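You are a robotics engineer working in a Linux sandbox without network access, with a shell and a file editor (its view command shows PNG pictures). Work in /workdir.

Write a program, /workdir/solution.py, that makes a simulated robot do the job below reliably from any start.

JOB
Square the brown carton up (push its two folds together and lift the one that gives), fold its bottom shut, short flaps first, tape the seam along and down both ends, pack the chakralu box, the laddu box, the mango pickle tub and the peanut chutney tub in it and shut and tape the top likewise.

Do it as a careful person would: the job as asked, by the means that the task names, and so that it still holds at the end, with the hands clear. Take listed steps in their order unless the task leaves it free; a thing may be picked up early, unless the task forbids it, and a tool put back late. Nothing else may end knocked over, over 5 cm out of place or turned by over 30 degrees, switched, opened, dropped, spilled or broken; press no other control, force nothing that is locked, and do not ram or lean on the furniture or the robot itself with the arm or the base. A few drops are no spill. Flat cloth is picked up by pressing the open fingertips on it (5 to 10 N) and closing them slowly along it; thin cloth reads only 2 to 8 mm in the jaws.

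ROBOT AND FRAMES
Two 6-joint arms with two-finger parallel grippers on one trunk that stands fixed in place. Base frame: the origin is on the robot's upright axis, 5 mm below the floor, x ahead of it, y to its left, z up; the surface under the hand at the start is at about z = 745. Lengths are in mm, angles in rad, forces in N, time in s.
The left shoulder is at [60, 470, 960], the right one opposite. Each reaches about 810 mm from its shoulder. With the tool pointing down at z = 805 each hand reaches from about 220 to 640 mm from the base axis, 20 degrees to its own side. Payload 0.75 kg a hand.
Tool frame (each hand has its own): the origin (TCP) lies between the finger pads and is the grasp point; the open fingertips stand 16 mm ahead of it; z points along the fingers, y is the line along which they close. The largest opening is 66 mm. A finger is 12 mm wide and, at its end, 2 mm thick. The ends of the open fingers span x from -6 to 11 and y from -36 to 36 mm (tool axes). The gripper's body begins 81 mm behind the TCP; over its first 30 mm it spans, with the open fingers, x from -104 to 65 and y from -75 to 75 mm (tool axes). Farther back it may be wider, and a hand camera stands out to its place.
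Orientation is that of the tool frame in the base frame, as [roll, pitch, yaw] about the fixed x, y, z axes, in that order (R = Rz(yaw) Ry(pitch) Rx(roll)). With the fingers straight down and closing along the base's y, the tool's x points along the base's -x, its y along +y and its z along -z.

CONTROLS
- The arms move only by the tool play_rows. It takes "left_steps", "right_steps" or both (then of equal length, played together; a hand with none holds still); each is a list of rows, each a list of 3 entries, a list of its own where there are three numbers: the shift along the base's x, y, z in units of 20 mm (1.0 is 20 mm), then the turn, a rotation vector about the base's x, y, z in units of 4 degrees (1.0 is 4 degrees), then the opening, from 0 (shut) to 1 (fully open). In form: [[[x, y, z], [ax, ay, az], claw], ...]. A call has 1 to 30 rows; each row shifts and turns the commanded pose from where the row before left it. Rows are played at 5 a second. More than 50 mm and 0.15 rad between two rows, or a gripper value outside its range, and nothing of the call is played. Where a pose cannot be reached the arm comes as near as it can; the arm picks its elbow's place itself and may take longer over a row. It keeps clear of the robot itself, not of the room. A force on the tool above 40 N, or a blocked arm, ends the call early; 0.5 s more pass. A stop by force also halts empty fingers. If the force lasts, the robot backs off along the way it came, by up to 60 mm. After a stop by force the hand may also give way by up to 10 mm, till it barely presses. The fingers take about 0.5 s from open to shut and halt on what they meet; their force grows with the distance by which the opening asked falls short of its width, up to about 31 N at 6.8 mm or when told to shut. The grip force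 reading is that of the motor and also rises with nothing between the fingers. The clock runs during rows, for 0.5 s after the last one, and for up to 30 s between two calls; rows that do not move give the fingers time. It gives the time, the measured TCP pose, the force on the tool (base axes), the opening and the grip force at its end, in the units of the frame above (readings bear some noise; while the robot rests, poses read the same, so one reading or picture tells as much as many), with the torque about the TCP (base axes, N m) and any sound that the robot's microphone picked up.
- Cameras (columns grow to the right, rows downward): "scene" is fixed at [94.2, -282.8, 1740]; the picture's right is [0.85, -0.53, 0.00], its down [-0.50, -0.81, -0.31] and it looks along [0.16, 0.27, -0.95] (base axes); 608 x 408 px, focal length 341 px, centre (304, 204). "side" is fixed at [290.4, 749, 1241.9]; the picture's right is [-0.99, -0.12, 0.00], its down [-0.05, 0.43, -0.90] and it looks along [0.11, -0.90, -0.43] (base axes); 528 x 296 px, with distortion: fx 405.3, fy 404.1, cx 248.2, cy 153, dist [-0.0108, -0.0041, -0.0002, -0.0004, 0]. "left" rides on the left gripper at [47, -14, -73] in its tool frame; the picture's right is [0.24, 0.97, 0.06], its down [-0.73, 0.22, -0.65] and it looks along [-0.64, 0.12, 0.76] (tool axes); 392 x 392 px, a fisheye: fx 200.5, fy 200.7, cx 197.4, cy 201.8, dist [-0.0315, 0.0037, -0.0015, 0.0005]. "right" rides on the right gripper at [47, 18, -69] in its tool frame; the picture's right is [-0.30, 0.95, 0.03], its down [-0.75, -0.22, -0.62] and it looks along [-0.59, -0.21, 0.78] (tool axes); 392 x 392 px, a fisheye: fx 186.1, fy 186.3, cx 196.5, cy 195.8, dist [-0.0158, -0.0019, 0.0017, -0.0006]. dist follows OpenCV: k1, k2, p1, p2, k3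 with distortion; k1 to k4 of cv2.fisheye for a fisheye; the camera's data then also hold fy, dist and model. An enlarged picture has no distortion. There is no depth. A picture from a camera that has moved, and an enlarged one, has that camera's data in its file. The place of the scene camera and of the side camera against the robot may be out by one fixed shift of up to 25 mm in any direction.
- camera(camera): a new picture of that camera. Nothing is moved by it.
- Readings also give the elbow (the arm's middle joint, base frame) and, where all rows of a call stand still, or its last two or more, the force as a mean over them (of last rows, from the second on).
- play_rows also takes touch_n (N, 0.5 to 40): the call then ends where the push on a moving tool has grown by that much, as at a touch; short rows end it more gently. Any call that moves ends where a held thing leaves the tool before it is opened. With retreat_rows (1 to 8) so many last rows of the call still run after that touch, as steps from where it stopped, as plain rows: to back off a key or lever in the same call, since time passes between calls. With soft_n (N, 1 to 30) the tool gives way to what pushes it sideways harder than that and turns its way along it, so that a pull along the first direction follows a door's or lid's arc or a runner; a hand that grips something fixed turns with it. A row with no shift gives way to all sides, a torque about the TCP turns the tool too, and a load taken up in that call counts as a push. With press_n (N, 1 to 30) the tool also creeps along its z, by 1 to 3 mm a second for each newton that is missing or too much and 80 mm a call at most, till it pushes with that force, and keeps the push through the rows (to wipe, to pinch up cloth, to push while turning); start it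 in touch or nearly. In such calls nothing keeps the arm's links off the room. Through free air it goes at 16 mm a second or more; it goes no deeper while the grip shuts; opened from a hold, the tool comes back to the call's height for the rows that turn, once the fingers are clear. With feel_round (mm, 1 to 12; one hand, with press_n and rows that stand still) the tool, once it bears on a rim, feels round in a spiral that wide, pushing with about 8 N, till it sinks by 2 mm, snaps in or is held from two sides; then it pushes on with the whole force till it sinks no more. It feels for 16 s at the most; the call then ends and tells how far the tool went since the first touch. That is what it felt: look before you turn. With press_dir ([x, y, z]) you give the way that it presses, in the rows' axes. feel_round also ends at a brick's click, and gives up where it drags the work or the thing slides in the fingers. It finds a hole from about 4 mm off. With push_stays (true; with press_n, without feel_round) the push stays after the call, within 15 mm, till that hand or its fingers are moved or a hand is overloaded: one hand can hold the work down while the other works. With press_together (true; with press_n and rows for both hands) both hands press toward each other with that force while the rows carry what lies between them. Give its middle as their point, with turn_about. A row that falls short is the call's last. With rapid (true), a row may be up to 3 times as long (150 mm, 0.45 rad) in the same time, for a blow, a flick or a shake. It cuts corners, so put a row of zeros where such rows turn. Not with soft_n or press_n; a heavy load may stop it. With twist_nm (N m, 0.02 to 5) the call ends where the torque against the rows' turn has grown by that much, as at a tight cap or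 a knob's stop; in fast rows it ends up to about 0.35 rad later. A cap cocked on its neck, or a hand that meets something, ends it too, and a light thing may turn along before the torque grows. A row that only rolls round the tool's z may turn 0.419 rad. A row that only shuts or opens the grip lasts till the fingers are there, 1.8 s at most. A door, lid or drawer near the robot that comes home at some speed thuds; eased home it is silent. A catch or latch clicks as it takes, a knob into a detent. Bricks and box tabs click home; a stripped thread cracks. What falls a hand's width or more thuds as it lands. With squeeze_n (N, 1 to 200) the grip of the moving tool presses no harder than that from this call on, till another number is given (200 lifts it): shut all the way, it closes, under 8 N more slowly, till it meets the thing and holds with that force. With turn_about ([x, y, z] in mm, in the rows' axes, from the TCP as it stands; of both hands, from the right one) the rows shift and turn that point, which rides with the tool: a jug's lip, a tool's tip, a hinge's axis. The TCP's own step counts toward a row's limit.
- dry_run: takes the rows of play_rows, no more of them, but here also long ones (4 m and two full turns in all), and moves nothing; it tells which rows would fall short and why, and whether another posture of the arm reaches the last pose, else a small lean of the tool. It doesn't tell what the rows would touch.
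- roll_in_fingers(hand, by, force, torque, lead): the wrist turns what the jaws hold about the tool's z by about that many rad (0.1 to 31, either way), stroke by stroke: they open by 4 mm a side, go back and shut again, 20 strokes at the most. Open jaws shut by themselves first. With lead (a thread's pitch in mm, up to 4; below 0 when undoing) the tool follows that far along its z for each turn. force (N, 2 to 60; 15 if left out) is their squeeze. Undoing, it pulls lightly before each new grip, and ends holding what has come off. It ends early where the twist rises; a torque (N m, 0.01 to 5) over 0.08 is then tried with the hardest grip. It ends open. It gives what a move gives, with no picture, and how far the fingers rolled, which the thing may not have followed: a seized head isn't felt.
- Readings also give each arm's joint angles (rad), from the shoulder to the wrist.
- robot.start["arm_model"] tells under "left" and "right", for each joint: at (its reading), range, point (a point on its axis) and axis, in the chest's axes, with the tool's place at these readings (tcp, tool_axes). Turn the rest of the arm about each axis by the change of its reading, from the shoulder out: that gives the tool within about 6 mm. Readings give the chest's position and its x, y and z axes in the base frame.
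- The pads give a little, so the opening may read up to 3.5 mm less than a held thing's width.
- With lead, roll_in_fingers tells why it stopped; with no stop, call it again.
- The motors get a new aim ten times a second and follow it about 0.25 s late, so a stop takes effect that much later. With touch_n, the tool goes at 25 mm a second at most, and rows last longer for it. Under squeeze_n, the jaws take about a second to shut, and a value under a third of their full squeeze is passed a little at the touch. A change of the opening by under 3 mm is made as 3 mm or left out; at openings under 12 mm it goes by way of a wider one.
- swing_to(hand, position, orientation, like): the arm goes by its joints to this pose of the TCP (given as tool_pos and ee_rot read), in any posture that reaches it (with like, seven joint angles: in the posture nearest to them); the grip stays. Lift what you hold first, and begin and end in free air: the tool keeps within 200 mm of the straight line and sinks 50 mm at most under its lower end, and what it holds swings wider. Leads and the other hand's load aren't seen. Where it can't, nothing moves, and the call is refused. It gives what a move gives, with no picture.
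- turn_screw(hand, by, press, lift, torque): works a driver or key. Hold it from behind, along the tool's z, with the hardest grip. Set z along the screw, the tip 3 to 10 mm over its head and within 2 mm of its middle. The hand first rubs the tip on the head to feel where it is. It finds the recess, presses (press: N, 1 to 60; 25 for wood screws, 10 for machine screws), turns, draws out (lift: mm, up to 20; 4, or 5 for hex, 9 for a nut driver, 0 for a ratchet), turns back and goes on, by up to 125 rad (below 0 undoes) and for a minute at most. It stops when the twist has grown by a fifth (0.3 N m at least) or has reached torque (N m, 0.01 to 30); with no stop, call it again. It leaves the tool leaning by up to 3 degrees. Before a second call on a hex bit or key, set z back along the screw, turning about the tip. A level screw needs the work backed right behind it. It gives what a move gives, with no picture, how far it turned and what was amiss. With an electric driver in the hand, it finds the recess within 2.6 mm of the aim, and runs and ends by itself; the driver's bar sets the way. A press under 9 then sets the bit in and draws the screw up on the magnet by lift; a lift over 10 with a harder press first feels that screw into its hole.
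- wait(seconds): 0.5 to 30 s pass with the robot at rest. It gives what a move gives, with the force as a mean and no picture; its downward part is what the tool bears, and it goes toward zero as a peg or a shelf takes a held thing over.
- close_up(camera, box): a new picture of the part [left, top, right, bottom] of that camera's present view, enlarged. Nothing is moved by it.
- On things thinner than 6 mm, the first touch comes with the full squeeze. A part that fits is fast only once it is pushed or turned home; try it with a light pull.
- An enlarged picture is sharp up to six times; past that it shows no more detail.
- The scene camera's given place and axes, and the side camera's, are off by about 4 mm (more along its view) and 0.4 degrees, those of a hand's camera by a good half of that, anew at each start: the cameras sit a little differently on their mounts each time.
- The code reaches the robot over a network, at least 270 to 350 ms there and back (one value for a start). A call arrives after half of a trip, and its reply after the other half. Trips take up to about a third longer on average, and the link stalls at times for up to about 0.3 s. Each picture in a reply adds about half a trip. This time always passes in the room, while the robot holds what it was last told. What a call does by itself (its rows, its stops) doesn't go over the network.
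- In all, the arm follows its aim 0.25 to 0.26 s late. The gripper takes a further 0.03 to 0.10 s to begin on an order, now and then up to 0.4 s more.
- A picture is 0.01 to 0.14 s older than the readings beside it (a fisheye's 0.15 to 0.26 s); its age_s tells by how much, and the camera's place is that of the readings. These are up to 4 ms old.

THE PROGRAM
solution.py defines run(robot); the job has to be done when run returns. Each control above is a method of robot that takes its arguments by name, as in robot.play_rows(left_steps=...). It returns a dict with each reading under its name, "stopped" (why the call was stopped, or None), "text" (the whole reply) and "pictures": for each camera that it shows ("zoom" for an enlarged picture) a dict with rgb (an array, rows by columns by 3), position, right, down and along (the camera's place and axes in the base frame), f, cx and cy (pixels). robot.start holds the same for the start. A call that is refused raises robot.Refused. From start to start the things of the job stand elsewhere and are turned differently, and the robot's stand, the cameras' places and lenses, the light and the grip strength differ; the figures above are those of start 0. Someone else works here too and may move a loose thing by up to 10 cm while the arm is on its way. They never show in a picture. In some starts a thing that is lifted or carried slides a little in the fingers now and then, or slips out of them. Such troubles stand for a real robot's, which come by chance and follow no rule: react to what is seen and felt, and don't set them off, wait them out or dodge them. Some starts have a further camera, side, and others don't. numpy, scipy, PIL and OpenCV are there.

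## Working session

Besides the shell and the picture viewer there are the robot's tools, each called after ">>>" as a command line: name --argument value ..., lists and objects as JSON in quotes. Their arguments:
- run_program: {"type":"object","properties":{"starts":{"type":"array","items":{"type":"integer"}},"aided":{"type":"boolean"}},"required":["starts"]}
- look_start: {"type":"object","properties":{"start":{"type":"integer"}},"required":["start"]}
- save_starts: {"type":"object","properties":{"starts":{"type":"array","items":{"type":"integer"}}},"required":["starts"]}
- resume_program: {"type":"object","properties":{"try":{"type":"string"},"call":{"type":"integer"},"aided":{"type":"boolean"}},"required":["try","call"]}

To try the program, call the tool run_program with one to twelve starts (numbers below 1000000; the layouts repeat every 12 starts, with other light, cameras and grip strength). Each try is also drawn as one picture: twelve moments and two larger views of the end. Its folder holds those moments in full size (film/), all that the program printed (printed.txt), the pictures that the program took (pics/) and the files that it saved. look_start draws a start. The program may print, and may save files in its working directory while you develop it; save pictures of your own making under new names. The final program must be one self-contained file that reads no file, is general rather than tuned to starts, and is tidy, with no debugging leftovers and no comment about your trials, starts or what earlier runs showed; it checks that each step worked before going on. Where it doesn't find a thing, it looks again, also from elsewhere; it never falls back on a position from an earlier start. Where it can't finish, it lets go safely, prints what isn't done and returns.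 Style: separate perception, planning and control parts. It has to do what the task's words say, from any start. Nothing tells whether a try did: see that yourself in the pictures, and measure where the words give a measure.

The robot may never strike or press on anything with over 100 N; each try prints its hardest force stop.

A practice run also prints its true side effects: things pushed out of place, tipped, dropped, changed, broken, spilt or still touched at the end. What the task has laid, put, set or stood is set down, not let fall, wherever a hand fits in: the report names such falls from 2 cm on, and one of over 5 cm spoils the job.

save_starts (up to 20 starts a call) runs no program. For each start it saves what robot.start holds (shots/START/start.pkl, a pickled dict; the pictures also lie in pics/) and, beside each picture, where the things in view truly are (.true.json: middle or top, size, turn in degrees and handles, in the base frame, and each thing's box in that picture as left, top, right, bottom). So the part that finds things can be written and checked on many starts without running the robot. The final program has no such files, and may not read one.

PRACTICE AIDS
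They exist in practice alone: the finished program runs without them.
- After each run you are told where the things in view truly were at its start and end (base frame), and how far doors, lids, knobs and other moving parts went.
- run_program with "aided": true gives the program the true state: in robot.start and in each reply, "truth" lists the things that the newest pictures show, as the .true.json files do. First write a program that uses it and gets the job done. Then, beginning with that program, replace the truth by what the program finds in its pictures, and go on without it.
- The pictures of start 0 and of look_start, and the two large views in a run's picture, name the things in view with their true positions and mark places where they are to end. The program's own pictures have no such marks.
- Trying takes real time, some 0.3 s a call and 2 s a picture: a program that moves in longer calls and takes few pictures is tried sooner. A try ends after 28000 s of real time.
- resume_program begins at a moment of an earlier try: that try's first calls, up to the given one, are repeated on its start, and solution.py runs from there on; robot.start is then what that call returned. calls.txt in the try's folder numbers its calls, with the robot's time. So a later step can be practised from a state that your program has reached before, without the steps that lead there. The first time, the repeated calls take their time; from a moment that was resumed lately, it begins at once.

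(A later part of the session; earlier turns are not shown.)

```bash
cd /workdir && cat s/d_eyes.py && cat s/f_strokes.py
```

```text
class Eyes:
    """Takes pictures, and keeps the room's things where these show them."""
    TILES = [vec(x, y, TABLE) for y in (-400, 0, 400) for x in (640, 330)]

    def __init__(self, robot, room):
        self.robot, self.room, self.offsets = robot, room, np.zeros(6)
        views = {camera: View(picture) for camera, picture in robot.start['pictures'].items() if camera != 'side'}
        table = np.array([(x, y, TABLE) for x in range(320, 640, 15) for y in range(-500, 450, 15)])
        self.scene, self.greys = views['scene'], {camera: view.grey(table) for camera, view in views.items()}

    def arms(self, laden=True):
        return np.vstack([hand.arm.balls(hand.joints, hand.width, hand.held.balls() + (0, 0, 0, 14) if laden and hand.held else ())[0]
                          for hand in self.room.hands])

    def overhead(self, points, margin):
        """An enlarged view of the scene camera that takes in the points and so many mm round them."""
        scene = nudged(self.scene, self.offsets)
        pixels, margins = scene.project(points), margin * scene.focal / scene.local(points)[:, 2:]
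        low = np.clip((pixels - margins).min(0), 0, scene.size - 40)
        box = np.r_[low, np.clip((pixels + margins).max(0), low + 40, scene.size)].round().astype(int).tolist()
        view = View(self.robot.close_up(camera='scene', box=box)['pictures']['zoom'], self.greys['scene'])
        return nudged(view, self.offsets).but(balls=self.arms())

    def around(self, things, margin=20):
        return self.overhead(np.vstack([thing.rim() for thing in things]), margin)

    def from_hand(self, hand):
        view, camera = View(self.robot.camera(camera=hand.name)['pictures'][hand.name], self.greys[hand.name]), hand.calibration.camera(hand.joints)
        return view.but(origin=camera.origin, axes=camera.axes, balls=self.arms())

    def screened(self, view, name):
        return view.but(screens=list(self.room.solids(name, 'table').values()))

    def locate(self, name, tries, reach, span, sure=0.55):
        """Seeks a thing so far from, and so much turned against, the guess of each (view, guess).
        Tells whether it was found, with so large a share of its outline."""
        best, surest = None, sure
        for view, guess in ((view, shaded) for view, guess in tries for shaded in guess.shadings()):
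            view = self.screened(view, name)
            guess = search(view, guess.turnings(span), reach)
            values, ((found, sought),) = fit(lambda values: (guess.varied(values), [view]), guess.spread)
            thing = guess.varied(values)
            if found / (sought + 10) > surest and thing.is_told_by(view.edges(thing, thing.shape().marks(thing.grain), 2).marks):
                best, surest = thing, found / (sought + 10)
        if best:
            self.room.things[name] = best
        return best is not None

    def find(self, name, *guesses):
        """Looks for a thing where it is guessed to be, then farther round."""
        for reach, span, sure in ((40, 12, 0.55), (150, 180, 0.78)):
            view = self.around(guesses, reach + 15)
            if self.locate(name, [(view, guess) for guess in guesses], reach, span, sure):
                return True
        return False

    def find_leaflet(self, table):
        """Looks for the leaflet behind the work. It matters only as something to keep clear of."""
        guess = Leaflet((690, 0, table), rot(UP, -90))
        self.locate('leaflet', [(self.overhead(vec(720, 0, 850)[None], 420), guess)], 280, 180, sure=0.35)

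    def scan(self, name, guesses, tiles):
        """Looks for a thing in each (middle, view) of the tiles."""
        tries = [(view, guess.moved((middle - guess.origin) * (1, 1, 0))) for middle, view in tiles for guess in guesses]
        return self.locate(name, tries, 260, 180)

    def tiles(self):
        return [(middle, self.overhead(middle[None], 300)) for middle in self.TILES]

    def moved_things(self):
        """The names of the things that no longer seem to be where they were."""
        things = {name: thing for name, thing in self.room.things.items() if not isinstance(thing, Leaflet)}
        view, names = self.around(things.values()), []
        for name, thing in things.items():
            sights = (self.screened(view, name).edges(shaded, thing.shape().marks(thing.grain), 2) for shaded in thing.shadings())
            if all(len(edges.marks) < 0.6 * (edges.sought - 12) for edges in sights):
                names.append(name)
        return names

    def flap_angles(self, flaps, expected):
        """For each of these flaps of the carton, the angle at which its free edges show best.
        As a flap's hinge can look just like its edge, an angle near the expected one is preferred."""
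        carton, angles = self.room.things['carton'], range(-12, 101, 2)
        view = self.around([carton], 40)
        light = np.log(cv2.GaussianBlur(view.rgb.sum(-1), (0, 0), 0.7) + 0.15)
        rough = np.clip(cv2.morphologyEx(light, cv2.MORPH_GRADIENT, np.ones((3, 3))) / 0.3, 0, 1)

        def shows(flap, angle):
            marks = [(flap, 0, u, 1, 0) for u in np.linspace(-1, 1, 31)] + [(flap, 1, u, r, 0) for u in (-1, 1) for r in np.linspace(-0.4, 0.9, 6)]
            shape = carton.folded(flap, angle).shape()
            points = shape.at(np.array(marks))
            seen = view.sees(points) & (shape.hit(view.origin, points - view.origin) > 0.991)
            return view.sample(rough, view.project(points)[None])[0, seen].sum() / (seen.sum() + 6)

        return [max(angles, key=lambda angle: shows(flap, angle) + 0.16 * (abs(angle - expected) <= 10)) for flap in flaps]

    def taped(self, view, places):
        """Whether the view shows tape at all these places of the carton's middle line: it is more orange than the card beside it."""
        points = self.room.things['carton'].point(np.array(places) + np.multiply.outer((-10, 10, -45, 45), Y)[:, None])
        red, _, blue = np.moveaxis(view.sample(cv2.blur(view.rgb, (5, 5)), view.project(points)), -1, 0) + 1e-3
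        orange = (red - blue) * red / blue
        seen = view.sees(points.reshape(-1, 3)).reshape(4, -1)
        if seen[:2].any(0).mean() < 0.6 or not seen[2:].any():
            raise Failed('the tape could not be seen')
        return bool((orange[:2][seen[:2]] > 1.5 * np.median(orange[2:][seen[2:]])).all())

    def held_gun(self, hand):
        """The gun as it now sits in the fingers, told in the tool's frame."""
        def seated(values):
            return nudged(BASE, values + (0, 0, 0, 0, pivot, 0)).outer(gun)

        tool, view, best, surest = hand.tool, self.from_hand(hand).but(balls=self.arms(laden=False)), None, 0.3
        for pivot, gun in itertools.product((0, 8, -8, 16, -16, 26, -26, 38, -38), hand.held.shadings()):
            values, ((found, sought),) = fit(lambda values: (tool.outer(seated(values)), [view]), (3, 1, 3, 0.5, 8, 1), (24, 12, 6, 3))
            if found / (sought + 1) > surest:
                best, surest = seated(values), found / (sought + 1)
            if surest > 0.6:
                break
        if best is None:
            raise Failed('the tape gun was not seen in the fingers')
        return best

    def roller_offset(self, hand):
        """How far the scene camera shows the held gun's roller from where the arm's readings put it, if it shows the gun well."""
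        gun, best, surest = hand.tool.outer(hand.held), np.zeros(6), 0.5
        view = self.screened(self.around([gun], 40), 'tape gun').but(balls=self.arms(laden=False))
        for shaded in gun.shadings():
            values, ((found, sought),) = fit(lambda values: (nudged(shaded, values), [view]), (7, 7, 2, 1.5, 1.5, 1.5), (24, 12, 6, 3))
            if found / (sought + 10) > surest:
                best, surest = values, found / (sought + 10)
        return nudged(gun, best).point(Gun.ROLLER) - gun.point(Gun.ROLLER)
# A stroke is a function that gives named phases of poses. The hand travels freely to the first pose, and straight from there on.

def fingertips(place, pointing, closing, grip=0.0):
    """The pose that has the middle of the fingertips at this place."""
    axes = tool_axes(pointing, closing)
    return Pose(place - axes @ Pose.TIP, axes, grip)


def squaring(end, skew, slant, v, drift, rise, sign):
    """Told from the middle of the wall that lies on the table. At end 1 the fingertips push into the fold that gives and lift it,
    at end -1 they hold against the other fold, then step up on the upper wall and bend the carton well past square, as it springs back."""
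    def tip(u, z, force=(0, 0, 0), lean=30):
        if end < 0:
            pose = fingertips((u, v, z), (sin(lean), 0, -cos(lean)), sign * X)
        else:  # across the fold, as the fingertips' thin side would be pinched in it
            pose = fingertips((u - 1.7 + 8.5 * cos(lean), v, z + 0.25 - 8.5 * sin(lean)), (-sin(lean), 0, -cos(lean)), -Y)
        return pose.but(push=(Pose.TIP, force @ pose.axes))

    def fold(t, down=0):
        late, force = np.interp(t, [30, 80], [0, 1]), end * X * np.interp(t, [8, 20, 50, 80], [14, 9, 3.5, 0])
        if end < 0:
            return tip(drift * late - 111.5, 2, force, 30 + 7 * late)
        return tip(drift * late + 111.5 + WIDTH * cos(t), WIDTH * sin(t) + 2 - down, force)

    def top(t, down):
        return tip(drift + 22 + WIDTH * cos(t), WIDTH * sin(t) + 2 * CARD - down, lean=slant).moved(-(v + 30) * Y)

    u, z = (-111.5, 3.2) if end < 0 else (111.5 + WIDTH * cos(skew), WIDTH * sin(skew) + 0.8 + rise)
    out = -128 if end < 0 else 274
    phases = {'ready': [tip(out, 70)], 'lower': [tip(out, 10 + 2 * end)], 'hover': [tip(out, z + 14)], 'level': [tip(u + 14 * end, z), tip(u + 6 * end, z)],
              'squeeze': [tip(u, z, force * end * X) for force in (2, 4, 6)] + [fold(skew + 2)] * 4,
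              'lift': [fold(max(t, skew)) for t in range(10, 36, 5)], 'raise': [fold(max(t, skew)) for t in range(40, 86, 5)]}
    if end < 0:
        step = [tip(drift - 135, 30, lean=37), tip(drift - 145, 178, lean=30), top(91, -18)]
        bend = [top(t, np.interp(t, [102, 120], [14, 7])) for t in range(90, 139, 6)]
        return {**phases, 'step up': step, 'lean on': [top(85, -5), top(85, 14)], 'bend': bend,
                'leave': [top(t, -1) for t in range(135, 89, -5)] + [top(86, -40)]}
    return {**phases, 'hold': [fold(85, 14)], 'bend': [fold(90, 13), fold(96, 11), fold(102, 8), fold(108, 5), fold(104, -20), fold(85, -45)]}


def moving_carton(carton, goal, roll, lift):
    """The stages of the carton's way to the goal, on which it is lifted so far and rolled so far about its length."""
    table, lying, stages = carton.solid().lowest(), rot(UP, -carton.yaw) @ carton.axes, [carton]
    for t in np.linspace(0, 1, 3 + abs(roll) // 10):
        axes = rot(UP, carton.yaw + wrap(goal.yaw - carton.yaw) * t * t) @ rot(X, roll * t) @ lying
        stages.append(carton.but(origin=carton.origin + (goal.origin - carton.origin) * min(1.0, 2 * t), axes=axes).rested(table + lift))
    return stages + [stages[-1].rested(table)]


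def clasping(stages, end, height, aside, pair, lean, away):
    """Open fingertips press on a short wall and go with the carton through the stages. They grip only when nearly head-on."""
    spot = np.clip(stages[0].axes[2] + stages[-1].axes[2], -1, 1)[1:] * (34, height - 18 * abs(sin(pair))) + (aside, 0)

    def pose(carton, gap):
        length, closing = carton.axes[:, 0], carton.axes @ vec(0, cos(pair), sin(pair))
        across = np.cross(closing, length)
        axes = tool_axes(across * np.clip((away * np.cross(UP, length) - lean * UP) @ across, -lean, lean) - end * length, closing)
        corner = vec(np.clip(-30 * end * axes[:, 0] @ length, -6, 6), 0, 16)
        return Pose(carton.point((end * (END + gap), *spot)) - axes @ corner, axes, 1.0)

    return {'ready': [pose(stages[0], 22)], 'press': [pose(stages[0], -10)], 'carry': [pose(stage, -10) for stage in stages[1:]],
            'leave': [pose(stages[-1], 20)]}


def beside_flap(which, angle, radius, off):
    """The distance from the carton's middle, and the height, of a point so far up a flap and so far off its outer side."""
    reach, height = (END, SHORT_HINGE) if which in (LEFT, RIGHT) else (SIDE, LONG_HINGE)
    return reach - CARD / 2 - radius * sin(angle) + off * cos(angle), height + radius * cos(angle) + off * sin(angle)


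def folding_a_short_flap(end, sign, sway):
    def pose(angle, off):
        u, z = beside_flap(RIGHT, angle, np.interp(angle, [0, 135], [38, 33]), 3.8 + off)
        lean = np.interp(angle, [0, 135], [42, 20])
        return fingertips((end * u, 0, z), (-end * sin(lean), sway, -cos(lean)), (sign, 0, 0))

    return {'ready': [pose(0, 16)], 'fold': [pose(angle, -4 * (angle > 100)) for angle in np.linspace(0, 135, 13)],
            'leave': [pose(angle, 0) for angle in (120, 105, 90, 60)] + [pose(60, 25)]}


def wedging_the_short_flaps():
    """The open fingers go down between the short flaps' edges; that holds these down, and the carton by them."""
    def pose(z, grip):
        return fingertips((0, -29, z), (0, 0.1, -1), X, grip)

    return {'ready': [pose(110, 0.9)], 'lower': [pose(60, 0.9)], 'wedge': [pose(21, 0.9)], 'leave': [pose(150, 0.4)]}


def folding_the_far_flap(sign, sway):
    def pose(angle, off=0):
        v, z = beside_flap(FAR, angle, 62, 4.8 + off)
        return fingertips((-80, v, z), (0.8, np.interp(angle, [0, 60], [-0.25, 0]) + sway, -0.6), (0, sign, 0))

    return {'ready': [pose(0, 15)], 'fold': [pose(angle) for angle in range(0, 91, 10)] + [pose(90, -15)],
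            'leave': [pose(angle) for angle in (90, 75, 60, 45)] + [pose(45, 20)]}


def folding_the_near_flap(sign):
    def pose(angle, off=0):
        v, z = beside_flap(NEAR, angle, np.interp(angle, [10, 45], [35, 62]), 6.8 + off)
        return fingertips((-50, -v, z), (0, 0.6, -0.8), (sign, 0, 0), 1.0)

    return {'ready': [pose(0, 15)], 'touch': [pose(0)], 'fold': [pose(angle) for angle in range(10, 91, 10)] + [pose(90, -15)],
            'leave': [pose(angle) for angle in (90, 75, 60, 45)] + [pose(45, 25)]}


def bracing_the_far_wall(sign, sway):
    def pose(gap):
        return fingertips((-50, SIDE + 1 + gap, 43), (0.72, sway, -0.55), (0, sign, 0))

    return {'ready': [pose(20)], 'touch': [pose(0)], 'leave': [pose(20)]}


def holding_the_flaps_down(sign, sway):
    """First a finger presses on each long flap. Once these are taped at the other end, the hand presses beside the seam."""
    def both(z, grip):
        return fingertips((-75, 0, z), rot(UP, sway) @ vec(0.9, 0, -0.43), rot(UP, sway) @ Y * sign, grip)

    def beside(z):
        return fingertips((-45, 55, z), (0.54, -0.6, -0.58), (0.6 * sign, 0.54 * sign, 0))

    return {'ready': [both(120, 0.8)], 'hold': [both(80, 0.8), both(60, 0.6), both(10, 0.5)],
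            'give way': [both(85, 0.5), beside(78), beside(12)], 'leave': [beside(85)]}


GUN_GRASP = Pose((-44, -17, -5), tool_axes((0.8, 0, -1), -Y), 0.7)
GUN_TOWS = [Pose((x, -17, 0), tool_axes((*lean, -1), closing), 0.7) for x, *lean in
            ((-75, 0, 0), (-110, 0.2, 0), (-135, 0.5, 0), (-80, -0.5, 0), (-90, 0, 0.3), (-90, 0, -0.3)) for closing in (-Y, Y)]


def taping(gun, pitch):
    """The roller of the gun, which is told in the tool's frame, goes up the right wall, along the seam and down the left wall.
    The lower the gun's pitch is there, the less force the tape needs."""
    def pose(u, z, pitch, force_u=0.0, force_z=0.0):
        axes, roller = rot(Y, pitch) @ rot(X, 90) @ gun.axes.T, gun.point(Gun.ROLLER)
        return Pose(vec(u, 0, z) - axes @ roller, axes, 0.0).but(push=(roller, vec(force_u, 0, force_z) @ axes))

    wall, top = END + Gun.ROLLER_RADIUS, LONG_HINGE + CARD / 2 + Gun.ROLLER_RADIUS
    return {'ready': [pose(wall + 22, 9, 138)], 'right end': [pose(wall + 3, z, 140) for z in (5, 22, 39)],
            'right part': [pose(wall + 8, 60, 135), pose(118, top + 16, 112), pose(106, top + 12, 84)] + [pose(u, top, 82, 0.7, 5) for u in (102, 102, 102, 75, 45)],
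            'middle part': [pose(u, top, 80, 0.7, 5) for u in (20, -5, -28)],
            'left part': [pose(u, top, 80, 0.7, 5) for u in (-50, -75, -102, -102, -102)],
            'corner': [pose(-110, top + 3, 78), pose(-wall - 8, top + 3, 55), pose(-wall - 16, 48, 32)],
            'left end': [pose(-wall - 3, z, pitch) for z in (38, 24, 14, 7, 0)],
            'cut': [pose(-wall - 12, 12, 30), pose(-wall - 20, 30, 45), pose(-wall - 20, 130, 70)]}


def lifting_the_gun(sign, turn, shift):
    """Told in the gun's frame. The gun is rolled upright on the table before it is lifted, so that it does not pivot in the fingers."""
    lift = []
    for roll in range(0, 91, 10):
        axes = rot(UP, turn * roll / 90) @ rot(Y, 20 * sin(roll)) @ rot(X, sign * roll)
        gun = Gun(GUN_GRASP.origin + shift * roll / 90 - axes @ GUN_GRASP.origin, axes)
        lift.append(gun.rested(3 * max(0, roll - 70) - 29).outer(GUN_GRASP).but(grip=0.0))
    return {'ready': [GUN_GRASP.moved(UP * 80)], 'over': [GUN_GRASP.moved(UP * 50)], 'reach': [GUN_GRASP], 'lift': lift}


def laying_the_gun_down(gun, table, goal, spot, roll, turn, lift, lean, sign):
    """Told in the frame of the gun. Held at this spot, it is taken to the goal and rolled over there till it is past its balance."""
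    def pose(share, rise, tilt):
        axes = rot(UP, turn * share) @ level @ rot(Y, 15 * tilt) @ rot(X, roll * tilt) @ level.T @ gun.axes
        stage = Gun(gun.point(spot) * (1 - share) + goal.point(spot) * share - axes @ spot, axes)
        return gun.inner(stage.rested(table + rise)).outer(grasp).but(grip=0.0)

    level, up = rot(UP, gun.yaw), gun.axes[2]
    grasp = gun.inner(Pose(gun.point(spot), level @ tool_axes((lean, 0, -1), sign * Y), 1.0 if spot[0] > 0 else 0.8))
    carry = [pose(share, lift, 0) for share in (0.25, 0.5, 0.75, 1)] + [pose(1, 0, tilt) for tilt in np.linspace(0, 1, 6)]
    return {'ready': [grasp.moved(up * 70)], 'over': [grasp.moved(up * 48)], 'reach': [grasp], 'lift': [pose(0, 0, 0), pose(0, lift, 0)],
            'carry': carry, 'leave': [carry[-1].moved(-70 * carry[-1].axes[:, 2]).but(grip=grasp.grip)]}


def grasp_of(good, turn, lean=26):
    """Told in the good's frame. The tool leans, so that in the carton its camera passes over a long flap."""
    return BASE.moved(0, turn).outer(Pose((0, -4 if good.is_tub else 4, good.size[2] / 2 + 3), rot(X, lean) @ tool_axes(-UP, -X), 1.0))


def grasps_of(thing, leans=(26,)):
    if isinstance(thing, Gun):
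        return GUN_TOWS
    return [grasp_of(thing, turn, lean) for lean in leans for turn in (range(0, 360, 30) if thing.is_tub else (90, -90))]


def picking_up(grasp):
    return {'ready': [grasp.moved(UP * 65)], 'over': [grasp.moved(UP * 24)], 'reach': [grasp], 'lift': [grasp.moved(UP * z).but(grip=0.0) for z in (0, 50)]}


def shifting(goal, lift, grasp):
    """Told in the frame of the thing that is shifted to the goal."""
    there = goal.outer(grasp)
    shut = [pose.but(grip=0.0) for pose in (grasp, grasp.moved(UP * lift), there.moved(UP * lift), there)]
    return {'ready': [grasp.moved(UP * 70)], 'over': [grasp.moved(UP * 36)], 'reach': [grasp], 'lift': shut[:2], 'carry': shut[2:],
            'leave': [there.moved(UP * 60)]}


def slot_for(good, column, row):
    return vec(66 * column, row * min(36, WIDTH / 2 - good.size[0] / 2 - 4), good.size[2] / 2 - SHORT_HINGE)


def free_slots(good, packed):
    """The places in the carton, as (column, row), where none of the packed goods lies. Boxes belong at the ends, tubs between them."""
    slots = [(column, row) for row in (1, -1) for column in (1, -1, 0)
             if all(other.solid().distance(slot_for(good, column, row)) > 0.3 * good.size[0] for other in packed)]
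    return [slot for slot in slots if good.is_tub == (slot[0] == 0)] or slots


def putting_in(good, side, column, row):
    """To get to an end column, the fingers reach in under the short flap."""
    poses = []
    for share, u, v, z in ((0, 51, 20, 190), (0, 46, 20, 150), (0.3, 32, 3, 95), (0.8, 12, 0, 45), (1, 1, 0, 15), (1, 0, 0, 0)):
        axes = rot(Y, -18 * share * column if column else side * (10 * share - 14)) @ rot(UP, -90 * row)
        rest = CARD * (abs(column) - 0.5) - SHORT_HINGE + np.abs(axes[2]) @ good.size / 2
        middle = *(slot_for(good, column, row)[:2] - (column * u, row * v)), rest + z
        poses.append(Frame(middle, axes).outer(grasp_of(good, 90)).but(grip=0.0))
    return {'ready': poses[:1], 'lower': poses}
```

```bash
cd /workdir && sed -n 1,330p s/h_job.py
```

```text
# =========================================================================== job

def station(x, y, yaw):
    return BASE.moved((x, y, 0), yaw)


def best_of(plan, cases):
    """The ways that plan gives for the first of the cases that is good enough, or else for the best one."""
    best, best_merit, failure = None, -np.inf, NoRoom('there is no free place')
    for case in cases:
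        try:
            ways = plan(*case)
        except NoRoom as error:
            failure = error
            continue
        merit = min(way.merit for way in ways)
        if merit > best_merit:
            best, best_merit = ways, merit
        if merit > 10:
            break
    if best is None:
        raise failure
    return best


class Worker:
    """What the steps of the job have in common: looking for things, getting at them, and moving them."""
    MIDDLE, TAPING, ASIDE = station(421, -110, -57.5), station(410, -176, -51.5), station(407, 40, -82)
    ROLLING = [station(x, -30, yaw) for x, yaw in ((415, -70), (415, -80), (415, -90), (440, -80), (390, -80))]

    def __init__(self, robot):
        self.rig = Rig(robot)
        self.room, (self.left, self.right) = self.rig.room, self.rig.hands
        self.eyes, self.things = Eyes(robot, self.room), self.room.things
        self.load, self.gun_home, self.gun_place, self.outcomes = None, None, None, []

    @property
    def carton(self):
        return self.things['carton']

    def nearest_hand(self, point):
        return min(self.rig.hands, key=lambda hand: math.dist(point, hand.arm.shoulder))

    def views_from(self, hand, postures):
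        """The joint readings and the hand camera's view in each of the postures."""
        views = []
        for posture in postures:
            self.rig.travel(hand, posture, 1.0)
            self.rig.wait()
            views.append((hand.joints, self.eyes.from_hand(hand)))
        self.rig.park(hand)
        return views

    def spot(self, name, guesses, middle):
        """Looks for a thing round a point, with the camera of a free hand."""
        hand = next((self.rig.hands[hand is self.left] for hand in self.rig.hands if hand.held), self.nearest_hand(middle))
        with self.room.wary():
            views = self.views_from(hand, self.room.viewpoints(hand, middle, 2, distances=(330, 400)))
        return self.eyes.scan(name, guesses, [(middle, view) for _, view in views])

    def seek(self, name, *guesses):
        """Finds a thing: where it is guessed to be, else anywhere in the scene camera's view, else with the hands' cameras."""
        if isinstance(guesses[0], Gun):
            guesses = [resting for guess in guesses for resting in guess.restings(self.room.table)]
        if self.eyes.find(name, *guesses):
            return
        self.rig.park(*(hand for hand in self.rig.hands if not hand.held))
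        if self.eyes.scan(name, guesses, self.eyes.tiles()) and self.eyes.find(name, self.things[name]):
            return
        if 'carton' in self.things and self.carton.encloses(guesses[0]):  # it was let go in the carton, whose walls hide it
            self.things[name] = guesses[0]
            return
        for middle in [guesses[0].origin] + self.eyes.TILES:
            if self.spot(name, guesses, middle):
                glimpsed = self.things[name]
                if self.spot(name, guesses, glimpsed.origin) and self.things[name].near(glimpsed, 30, 180):
                    return
        raise Failed(f'the {name} is nowhere to be seen')

    def find_carton(self):
        """Sees which of the outcomes the last handling of the carton has had."""
        self.seek('carton', *self.outcomes or [self.carton])
        self.outcomes = []

    def has_moved(self, name, before):
        """Finds a thing again. If someone has moved the gun from its place, it belongs where they left it."""
        self.seek(name, before)
        moved = not self.things[name].near(before, 8, 4)
        if moved and isinstance(before, Gun) and before.near(self.gun_home, 20, 10):
            self.gun_home = self.things[name]
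        return moved

    def look_round(self):
        """Finds again whatever seems to have moved, and tells whether anything has."""
        return any([self.has_moved(name, self.things[name]) for name in self.eyes.moved_things()])

    def approach(self, plan):
        """Takes the hands to the beginning of the ways that plan gives. What is in the way is set aside first."""
        for _ in range(6):
            ways = plan()
            blocker = min((name for way in ways for name in way.blockers), default=None)
            if blocker:
                with contextlib.suppress(NoRoom):
                    self.set_aside(blocker, ways)
                    continue
                with contextlib.suppress(NoRoom), self.room.leaving(blocker):
                    return self.approach(plan)
                raise InTheWay(blocker, ways)
            self.rig.begin(ways)
            if not self.look_round():
                self.rig.begin(ways)  # the hands may have made way for the look
                return ways
        raise Failed('the way could not be cleared')

    def hover(self, name, plan):
        """Takes a hand to just above a thing, by a way that is told in the thing's frame, and sees that it is still there."""
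        def in_place():
            self.rig.wait()
            return self.eyes.locate(name, [(self.eyes.from_hand(way.hand), way.frame)], 20, 9, sure=0.35) and self.things[name].near(way.frame, 10, 6)

        for _ in range(3):
            way, = self.approach(plan)
            if in_place():
                way.frame = self.things[name]
                self.rig.arrive([way], 'over', 50, within=1.5)
                if in_place():
                    return way
                self.rig.perform([way], 'ready', 60)
            self.rig.park()
            self.has_moved(name, way.frame)
        raise Failed(f'the {name} was not seen under the hand')

    def grasp(self, name, plan):
        """Shuts a hand on a thing and lifts it."""
        way = self.hover(name, plan)
        hand, thing = way.hand, way.frame
        self.rig.perform([way], 'reach', 40)
        if hand.tool.origin[2] > hand.goal.origin[2] + 8:
            raise Failed(f'the fingers did not get down beside the {name}')
        del self.things[name]
        self.load, hand.held, hand.weight = (name, way), way.poses('reach')[0].inner(thing), 0.0
        self.rig.jaws(hand, 0.0, squeeze_n=thing.SQUEEZE)
        self.rig.wait()
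        if hand.has_lost_hold:
            raise Failed(f'the jaws missed the {name}')
        hand.weight = 0.6 * thing.WEIGHT * way.lifts
        self.rig.perform([way], 'lift', 55, 20)
        hand.weight /= 0.6
        return way

    def release(self):
        """Opens the jaws that hold the load, and takes it to rest where it is."""
        name, way = self.load
        hand = way.hand
        thing = hand.tool.outer(hand.held)
        self.things[name] = thing.restings(self.room.table + 2 * CARD * self.carton.encloses(thing))[0]
        self.load, hand.held = None, None
        self.rig.jaws(hand, way.poses('ready')[0].grip)
        self.rig.jaws(hand, hand.grip, squeeze_n=200)

    def put_back(self):
        """Sets the load down where it was taken from."""
        name, way = self.load
        hand, poses = way.hand, way.poses('lift')
        strides = [hand.goal.strides(pose, 25, 10) for pose in poses]
        if min(strides) > 1:
            self.rig.travel(hand, hand.arm.posture(poses[-1], way.path[-1]))
        else:
            poses = poses[:1 + strides.index(1)]
        hand.weight *= 0.6
        self.rig.trace({hand: poses[::-1]}, 55, 20)
        self.release()
        self.rig.perform([way], 'ready', 60)
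        self.rig.park()
        self.seek(name, self.things[name])

    def withdraw(self):
        """After a failure: frees the hands, puts back what they hold, and parks them."""
        name = self.load and self.load[0]
        for hand in self.rig.hands:
            thing = hand.held and hand.tool.outer(hand.held)
            if thing and (hand.has_lost_hold or thing.lies_flat and thing.solid().lowest() < self.room.table + 12):
                self.release()
        for hand in self.rig.hands:
            self.rig.back_off(hand)
        self.rig.park(*(hand for hand in self.rig.hands if not hand.held))
        if self.load:
            self.put_back()
        elif name:
            self.seek(name, self.things[name])

    def move(self, name, plan):
        """Grasps a loose thing, takes it along the way that plan gives, and sees where it has got to."""
        with self.room.leaving(name):
            way = self.grasp(name, plan)
        self.rig.perform([way], 'carry', 60)
        self.release()
        self.rig.perform([way], 'leave', 60)
        self.rig.park()
        self.seek(name, self.things[name], way.frame)

    def lay_gun_flat(self):
        """Takes a gun that has slipped back to where it was taken from, if it can. If it lies on its face, it is stood up first."""
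        def plan(goal):
            gun = self.things['tape gun']
            up, on_nose = gun.axes[2], gun.axes[2, 0] < -0.5
            turn = wrap(goal.yaw - gun.yaw - 50 * on_nose)
            if up[2] < -0.5:
                choices = [goal], [vec(-70, -17, 0)], (72, -72), (turn, 0), [0]
            else:
                top = vec(-120, -17, 0) if on_nose else Gun.ROLL + 34 * up - 2 * UP
                choices = [goal], [top], [math.copysign(55, -up[1])], (turn, turn - math.copysign(360, turn)), (0, 55)
            return [self.room.choose(self.nearest_hand(gun.origin), gun, laying_the_gun_down, [gun], [self.room.table], *choices, (0, 0.4, -0.4), (1, -1),
                                     touching=['tape gun'], takes=gun)]

        for _ in range(4):
            fallen, place = self.things['tape gun'], self.gun_place
            if fallen.lies_flat:
                return
            nearby = place.moved((fallen.origin - place.origin) * (1, 1, 0), fallen.yaw - place.yaw)
            goals = [(goal,) for about, turns in ((place, (0, -30, -60)), (nearby, (0, -45, 45)))
                     for goal in itertools.islice(self.free_places('tape gun', turns, about), 0, 300, 7)]
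            self.move('tape gun', lambda: best_of(plan, goals))
        raise Failed('the tape gun could not be laid flat')

    def shift(self, name, goals):
        """Moves a loose thing to the first of the goals that suits. Goods are lifted a little; the gun is drawn over the table."""
        def plan(goal):
            thing = self.things[name]
            lift, hand = 55 * isinstance(thing, Good), self.nearest_hand(thing.origin)
            return [self.room.choose(hand, thing, shifting, [thing.inner(goal)], [lift], grasps_of(thing, (0, 26, -20)), touching=[name], takes=thing)]

        self.move(name, lambda: best_of(plan, [(goal,) for goal in goals]))

    def make_handy(self, name, plan, carton):
        """Shifts a thing if it lies awkwardly for the way that plan gives for it, with the carton standing so."""
        def handy(thing):
            try:
                way, = plan(thing)
            except NoRoom:
                return False
            way.hemmed(Room.gaps(way.swept, {'carton': carton.solid()}))
            return way.ease > 0.1 and way.gap > 3

        if not handy(self.things[name]):
            self.shift(name, list(itertools.islice(filter(handy, self.free_places(name, (0, 15, -15, 30, -30))), 6)))

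    def take(self, name, plan, place):
        """Brings the carton to a station and grasps a thing. If what is in the way cannot be set aside, the thing is drawn away from it."""
        self.with_room(name, lambda: self.make_handy(name, plan, self.carton.but(origin=place.origin, axes=place.axes).rested(self.room.table)))
        self.bring(place)
        with contextlib.suppress(NoRoom):
            self.make_handy(name, plan, self.carton)
        with contextlib.suppress(NoRoom):
            return self.grasp(name, lambda: plan(self.things[name]))
        with self.room.leaving(*self.room.loose):
            self.make_handy(name, plan, self.carton)
            return self.grasp(name, lambda: plan(self.things[name]))

    def free_places(self, name, turns=(0,), about=None):
        """Places to which a loose thing may go, nearest first. It comes no nearer to the table's edge than is known to be safe."""
        thing, solids = about or self.things[name], self.room.solids(name, 'table').values()
        places = (thing.moved(rot(UP, azimuth) @ X * distance, turn) for distance in range(0, 310, 30) for turn in turns
                  for azimuth in range(0, 360, 30 if distance else 360))
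        return (place for place in places if place.origin[0] > min(thing.origin[0] - 1, 360)
                and min(solid.distance(place.rim()).min() for solid in solids) > (35 if about or isinstance(thing, Good) else 15))

    def set_aside(self, name, ways):
        if self.load:
            raise InTheWay(name, ways)
        swept = np.vstack([way.swept for way in ways])
        self.rig.park()
        places = (place for place in self.free_places(name) if (place.solid().distance(swept[:, :3]) - swept[:, 3]).min() > 20
                  and np.linalg.norm((place.rim() - self.MIDDLE.origin)[:, :2], axis=1).min() > 240)
        self.shift(name, list(itertools.islice(places, 24)))

    def carry(self, goals):
        """Takes the carton between both hands to the first of the goals that suits.
        A goal is a station, a roll about the carton's length, and a lift."""
        def plan(goal, roll, lift, aside):
            stages = moving_carton(self.carton, goal, roll, lift)
            sweeps = np.insert(np.vstack([stage.rim() for stage in stages[2:]]), 3, 2.0, axis=1)
            pairs, ways = (0, 180, -20, 160, 20, 200, -40, 140, 40, 220)[:10 if roll else 2], []
            for hand in (self.right, self.left):
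                leans = (0.24,) if roll else (0.8, 1.2) if hand is self.right and self.carton.flaps.any() else (0.24, 0.3)
                ways.append(self.room.choose(hand, BASE, clasping, [stages], [-hand.side], [27 if roll else 41], [aside], pairs, leans, (0.2, 0.0),
                                             sweeps=sweeps))
            ways[0].stages = stages
            return ways

        cases = [(goal, roll, lift, aside) for goal, roll, lift in goals for aside in ([0] if roll else [0, 20])]
        ways = self.approach(lambda: best_of(plan, cases))
        first, *_, last = ways[0].stages
        self.outcomes = [last, first.but(origin=last.origin, axes=rot(UP, last.yaw - first.yaw) @ first.axes).rested(self.room.table), first]
        self.rig.perform(ways, 'press', 30)
        self.rig.perform(ways, 'carry', 40, 18)
        self.things['carton'] = last
        self.rig.perform(ways, 'leave', 30)
        self.find_carton()
        self.rig.park()

    def bring(self, goal):
        """Has the carton stand at a station, with the end that is to be worked on uppermost."""
        aim = goal
        for moves in range(7):
            if self.carton.roll:
                rolls = (-90, 90) if abs(self.carton.roll) == 180 else (-self.carton.roll,)
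                self.carry([(place, roll, lift) for lift in (14, 48) for place in self.ROLLING for roll in rolls])
            elif goal is None or self.carton.near(goal, max(8, 5 + 2 * moves), max(2.5, moves)):
                return
            else:
                self.carry([(aim, 0, 0), (goal, 0, 0)])
                shift, turn = aim.origin - self.carton.origin, wrap(aim.yaw - self.carton.yaw)  # the soft arms fall short
                aim = goal.moved(np.clip(shift, -7, 7), np.clip(turn, -2, 2))
        raise Failed('the carton could not be brought to its place')

    def with_room(self, name, action):
        """Does something with a thing. If there is no room for that, the carton is moved away from the thing."""
        try:
            action()
        except NoRoom:
            if self.carton.skew < 78:
                raise
            self.bring(max(self.ASIDE, self.TAPING, key=lambda place: math.dist(place.origin, self.things[name].origin)))
            action()


class Job(Worker):
    """The steps of the job. Each of them checks its result, and is tried anew if it fails."""
    TRIES = 8
```

```bash
cd /workdir && sed -n 330,620p s/h_job.py
```

```text
    TRIES = 8

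    def __init__(self, robot):
        super().__init__(robot)
        self.tried, self.packed = 0, []
        self.todo = [('find the carton and calibrate the arms', self.calibrate), ('find the other things', self.survey),
                     ('square the carton up', self.square), *self.shutting('bottom'), ('turn the carton over', self.turn_over),
                     *((f'pack the {name}', self.pack, name) for name in GOODS), *self.shutting('top'), ('put the tape gun back', self.tidy)]

    def shutting(self, end):
        return [(f"fold the {end}'s short flaps", self.fold_short_flaps), (f"fold the {end}'s far flap", self.fold_far_flap),
                (f"fold the {end}'s near flap", self.fold_near_flap), (f'tape the {end}', self.tape)]

    def do(self):
        while self.todo and self.attempt(*self.todo[0]):
            self.todo.pop(0)
        if self.todo:
            self.attempt('let go', self.withdraw)
        print('Not done: ' + '; '.join(step[0] for step in self.todo) + '.' if self.todo else 'The carton is packed and taped.')

    def attempt(self, title, step, *arguments):
        failure = None
        for self.tried in range(self.TRIES):
            try:
                if failure:
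                    self.recover(failure)
                step(*arguments)
                return True
            except Failed as error:
                print(f'Trying to {title}: {error}.')
                failure = error
        return False

    def recover(self, failure):
        self.withdraw()
        if self.gun_home:
            self.find_carton()
            self.look_round()
            self.with_room('tape gun', self.lay_gun_flat)
        if isinstance(failure, InTheWay):
            self.with_room(failure.name, lambda: self.set_aside(failure.name, failure.ways))

    def calibrate(self):
        """Finds the flat carton, and from both hands' views of it how the arms, the cameras and the table truly stand."""
        for hand in self.rig.hands:
            self.rig.swing(hand, hand.aim)
        self.rig.park()
        self.eyes.find_leaflet(TABLE)
        flat = Carton((410, -40, 0), rot(UP, -90) @ rot(X, 90), Carton.FLAT)
        self.seek('carton', *(flat.rested(TABLE + rise) for rise in (0, -13, 13, -26, 26)))
        shots = {hand.calibration: self.views_from(hand, self.room.viewpoints(hand, self.carton.origin, 14)) for hand in self.rig.hands}
        (carton, offsets, calibrations), counts = calibrate(self.carton, self.eyes.around([self.carton], 40), shots)
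        if counts[:, 0].sum() < 0.85 * counts[:, 1].sum():
            raise Failed('the views of the carton do not agree')
        self.things['carton'], self.eyes.offsets, self.room.table = carton, offsets, carton.solid().lowest()
        self.left.calibration, self.right.calibration = calibrations

    def survey(self):
        self.eyes.find_leaflet(self.room.table)
        tiles = self.eyes.tiles()
        for name, thing in {'tape gun': Gun(BASE.origin, BASE.axes), **GOODS}.items():
            guess = self.MIDDLE.outer(thing).rested(self.room.table)
            self.seek(name, self.things[name] if self.eyes.scan(name, [guess], tiles) else guess)
        self.gun_home = self.gun_place = self.things['tape gun']

    def square(self):
        def plan(slant, v, drift):
            wall = station(*self.carton.point(-WIDTH / 2 * vec(cos(self.carton.skew), sin(self.carton.skew), 0))[:2], self.carton.yaw).moved(UP * self.room.table)
            rise = (0, -1.2, 1.5)[self.tried % 3]
            return [self.room.choose(hand, wall, squaring, [-hand.side], [self.carton.skew], [slant], [v], [drift], [rise], (-1, 1),
                                     touching=('carton', 'table')) for hand in self.rig.hands]

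        def tip(way):
            return way.frame.local(way.hand.tool.point(Pose.TIP))

        def span():
            return math.dist(*map(tip, ways))

        def standing(skew):
            fold = ways[0].phases['raise'][-1].point(Pose.TIP)[0]
            return ways[0].frame.outer(self.carton.but(origin=X * (fold + END + WIDTH / 2 * cos(skew)), axes=rot(X, 90), skew=skew)).rested(self.room.table)

        rig = self.rig
        if self.carton.skew > 78:
            return
        cases = list(itertools.product((13, 44), (-15, 15, -40, 40), (30, 0, 60, -20)))
        ways = self.approach(lambda: best_of(plan, cases))
        self.outcomes = [standing(skew) for skew in (88, 78, 98, 66, 54, 42, 30, 15, Carton.FLAT)]
        rig.perform(ways, 'lower', 30)
        rig.feel({way.hand: -1.5 * UP for way in ways})
        for way in ways:
            way.frame = way.frame.moved(UP * tip(way)[2])
        rig.perform(ways, 'hover', 40)
        rig.arrive(ways, 'level', 20, within=0.6)
        rig.feel({way.hand: 1.5 * way.hand.side * way.frame.axes[:, 0] for way in ways})
        for way in ways:
            way.frame = way.frame.moved(way.frame.axes[:, 0] * (tip(way) - way.phases['squeeze'][0].point(Pose.TIP))[0])
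        rig.perform(ways, 'squeeze', 20)
        if self.carton.skew < 25 and span() < LENGTH + WIDTH - 35:
            raise Failed('a fingertip slid off its fold')
        rig.perform(ways, 'lift', 40)
        if self.carton.skew < 25 and span() > LENGTH + WIDTH - 6:
            rig.trace({way.hand: way.poses('ready', 'hover', 'level', 'squeeze', 'lift')[::-1] for way in ways}, 40)
            raise Failed('the folds did not part')
        rig.perform(ways, 'raise', 40)
        rig.perform(ways, 'hold', 40)
        self.things['carton'] = standing(88)
        rig.perform(ways, 'step up', 100)
        rig.perform(ways, 'lean on', 30)
        if self.left.tool.origin[2] < self.left.goal.origin[2] + 3:
            raise Failed('the fingertips slid off the raised fold')
        rig.perform(ways, 'bend', 25)
        rig.wait(2)
        rig.perform(ways, 'leave', 30)
        rig.park()
        self.find_carton()
        if self.carton.skew < 78:
            raise Failed('the carton has sprung back')

    def check_flaps(self, flaps, expected):
        self.outcomes = [self.carton.folded(flaps, expected), self.carton]
        self.things['carton'] = self.outcomes[0]
        self.rig.park()
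        self.find_carton()
        angles = self.eyes.flap_angles(flaps, expected)
        if min(angles) < expected - 12:
            self.things['carton'] = self.carton.folded(flaps, angles)
            raise Failed('a flap has sprung back')
        self.things['carton'] = self.carton.folded(flaps, expected)

    def fold_short_flaps(self):
        """Folds both short flaps right in, and holds them there till they have lost their spring."""
        self.bring(self.MIDDLE)
        ways = self.approach(lambda: [self.room.choose(hand, self.carton, folding_a_short_flap, [-hand.side], (1, -1), (0, 0.15, -0.15, 0.3, -0.3))
                                      for hand in self.rig.hands])
        self.rig.perform(ways, 'fold', 30)
        self.rig.wait(25)
        self.rig.perform(ways, 'leave', 30)
        self.check_flaps([LEFT, RIGHT], 80)

    def fold_far_flap(self):
        rig = self.rig
        self.bring(self.MIDDLE)
        push, wedge = self.approach(lambda: [self.room.choose(self.left, self.carton, folding_the_far_flap, (1, -1), (0, -0.15, -0.3)),
                                             self.room.choose(self.right, self.carton, wedging_the_short_flaps)])
        rig.perform([wedge], 'lower', 50)
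        rig.perform([wedge], 'wedge', 15)
        rig.jaws(self.right, 1.0)
        rig.perform([push], 'fold', 12)
        rig.jaws(self.right, 0.4)
        rig.perform([wedge], 'leave', 100)
        rig.wait(15)
        rig.perform([push], 'leave', 40)
        self.check_flaps([FAR], 52)

    def fold_near_flap(self):
        rig = self.rig
        self.bring(self.MIDDLE)
        push, brace = ways = self.approach(lambda: [self.room.choose(self.right, self.carton, folding_the_near_flap, (1, -1)),
                                                    self.room.choose(self.left, self.carton, bracing_the_far_wall, (1, -1), (-0.45, -0.35))])
        rig.perform(ways, 'touch', 30)
        (stand,), outward, lean = brace.poses('touch'), self.carton.axes[:, 1], 0.0
        for pose in push.poses('fold'):
            lean = np.clip(lean + (self.left.tool.origin - stand.origin) @ outward, -3, 25)  # the soft arm must not yield
            rig.trace({self.right: [pose], self.left: [stand.moved(-lean * outward)]}, 8)
        rig.wait(15)
        rig.perform(ways, 'leave', 30)
        self.check_flaps([NEAR], 52)

    def tape_wall(self, stops, hardest):
        """Presses the tape on a wall at one stop after another, till three lengths of it have been heard to come off the roll.
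        It is pressed little harder than that takes, as the gun yields in the fingers."""
        def press(force):
            pose = stop.moved(-min(force, 3) * outward).but(push=(stop.push[0], force * outward @ stop.axes))
            rig.trace({self.right: [pose] * 3}, 20, 12)
            return rig.heard.count('rip')

        rig, forces = self.rig, range(3, hardest + 1)
        rig.heard, outward = '', self.carton.axes[:, 0] * np.sign(self.carton.local(stops[0].origin)[0])
        for stop in stops:
            rips = press(0)
            enough = next((force for force in forces if press(force) > rips), None)
            if enough:
                forces = range(enough, min(enough + 2, hardest) + 1)
            if press(0) >= 3:
                return

    def lay_tape(self):
        """Makes one pass with the gun, while the other hand holds the flaps down."""
        def rolling():
            return self.room.choose(self.right, self.carton, taping, [self.right.held], range(12, 31, 3))

        def tape_seam(part):
            rig.heard = ''
            rig.perform([roller], part, 20, 12)
            if rig.heard.count('rip') < 2:
                raise Failed('no tape was heard to come off the roll')

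        rig, rise = self.rig, UP * (0, 0, -4, 3)[self.tried % 4]
        _, holder = self.approach(lambda: [rolling(), self.room.choose(self.left, self.carton, holding_the_flaps_down, (1, -1), (-28, -35))])
        rig.perform([holder], 'hold', 30)
        loose, shut = self.carton, self.carton.folded([NEAR, RIGHT, FAR, LEFT], 90)
        if not self.eyes.locate('carton', [(self.eyes.around([shut], 40), shut)], 25, 8, sure=0.42):
            raise Failed('the flaps did not go down')
        self.things['carton'] = self.carton.but(flaps=loose.flaps)
        self.right.held = self.eyes.held_gun(self.right)
        roller = rolling()
        self.tape_wall([stop.moved(rise) for stop in roller.poses('right end')], 7)
        tape_seam('right part')
        self.things['carton'] = self.carton.but(flaps=shut.flaps)
        rig.perform([holder], 'give way', 35)
        tape_seam('middle part')
        tape_seam('left part')
        rig.perform([roller], 'corner', 20, 12)
        self.tape_wall([stop.moved(rise) for stop in roller.poses('left end')], 11)
        rig.perform([roller], 'cut', 40, 15)
        rig.perform([holder], 'leave', 80)

    def is_taped(self):
        if not self.eyes.taped(self.eyes.around([self.carton]), [(u, 0, LONG_HINGE + CARD / 2) for u in range(-102, 103, 6)]):
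            return False
        for hand in self.rig.hands:
            end = -hand.side
            postures = self.room.viewpoints(hand, self.carton.point((end * END, 0, 30)), 1, self.carton.yaw + 90 + 90 * end + vec(0, -25, 25), (25, 40), (150, 190))
            for _, view in self.views_from(hand, postures):
                if not self.eyes.taped(view, [(end * END, 0, z) for z in range(1, 45, 3)]):
                    return False
        return True

    def tape(self):
        def lifting(gun):
            shifts = [vec(ahead, across, 0) for ahead in (0, -60, 60, -120) for across in (0, 60, -60)]
            shifts.sort(key=lambda shift: max(abs(gun.point(shift)[1]), Room.SAFE_SPAN) + 0.2 * np.linalg.norm(shift))
            return [self.room.choose(self.right, gun, lifting_the_gun, (1, -1), (0, 30, -30), shifts, touching=['tape gun'], takes=gun)]

        if self.carton.flaps[0].min() == 90 and self.is_taped():
            return
        self.gun_place = self.take('tape gun', lifting, self.TAPING).frame
        self.lay_tape()
        self.rig.park(self.left)
        self.put_back()
        self.find_carton()
        if not self.is_taped():
            raise Failed('the tape does not run all the way')

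    def turn_over(self):
        if self.carton.flaps[0].any():
            self.things['carton'] = self.carton.flipped()
        self.bring(None)

    def put_in(self, name):
        good = self.things[name]
        hand = self.nearest_hand(good.origin)

        def put():
            return best_of(lambda column, row: [self.room.choose(hand, self.carton, putting_in, [good], [hand.side], [column], [row])],
                           free_slots(good, self.packed))

        place = station(407, 80 * hand.side, 4 * hand.side - 90) if good.is_tub else station(403, 37 * hand.side, 10 * hand.side - 90)
        self.take(name, lambda thing: [self.room.choose(hand, thing, picking_up, grasps_of(thing), touching=[name])], place)
        way, = self.approach(put)
        self.rig.perform([way], 'lower', 40)
        self.release()
        self.rig.trace({hand: [pose.but(grip=1.0) for pose in way.poses('lower')[::-1]]}, 60)
        self.rig.park()
        self.find_carton()
        self.seek(name, self.things[name])

    def pack(self, name):
        if not self.carton.encloses(self.things[name]):
            self.put_in(name)
        if not self.carton.encloses(self.things[name]):
            raise Failed(f'the {name} lies outside the carton')
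        self.packed.append(self.carton.inner(self.things.pop(name)))

    def tidy(self):
        """Draws the gun back to where it was, in stages if need be."""
        self.look_round()
        for _ in range(5):
            gun, home = self.things['tape gun'], self.gun_home
            if gun.near(home, 25, 14):
                return
            goals = [home.moved(share * (gun.origin - home.origin), share * wrap(gun.yaw - home.yaw)) for share in (0, 0.25, 0.5, 0.7)]
            self.bring(self.MIDDLE)
            self.shift('tape gun', goals)
        raise Failed('the tape gun is not where it was')


def run(robot):
    Job(robot).do()
```

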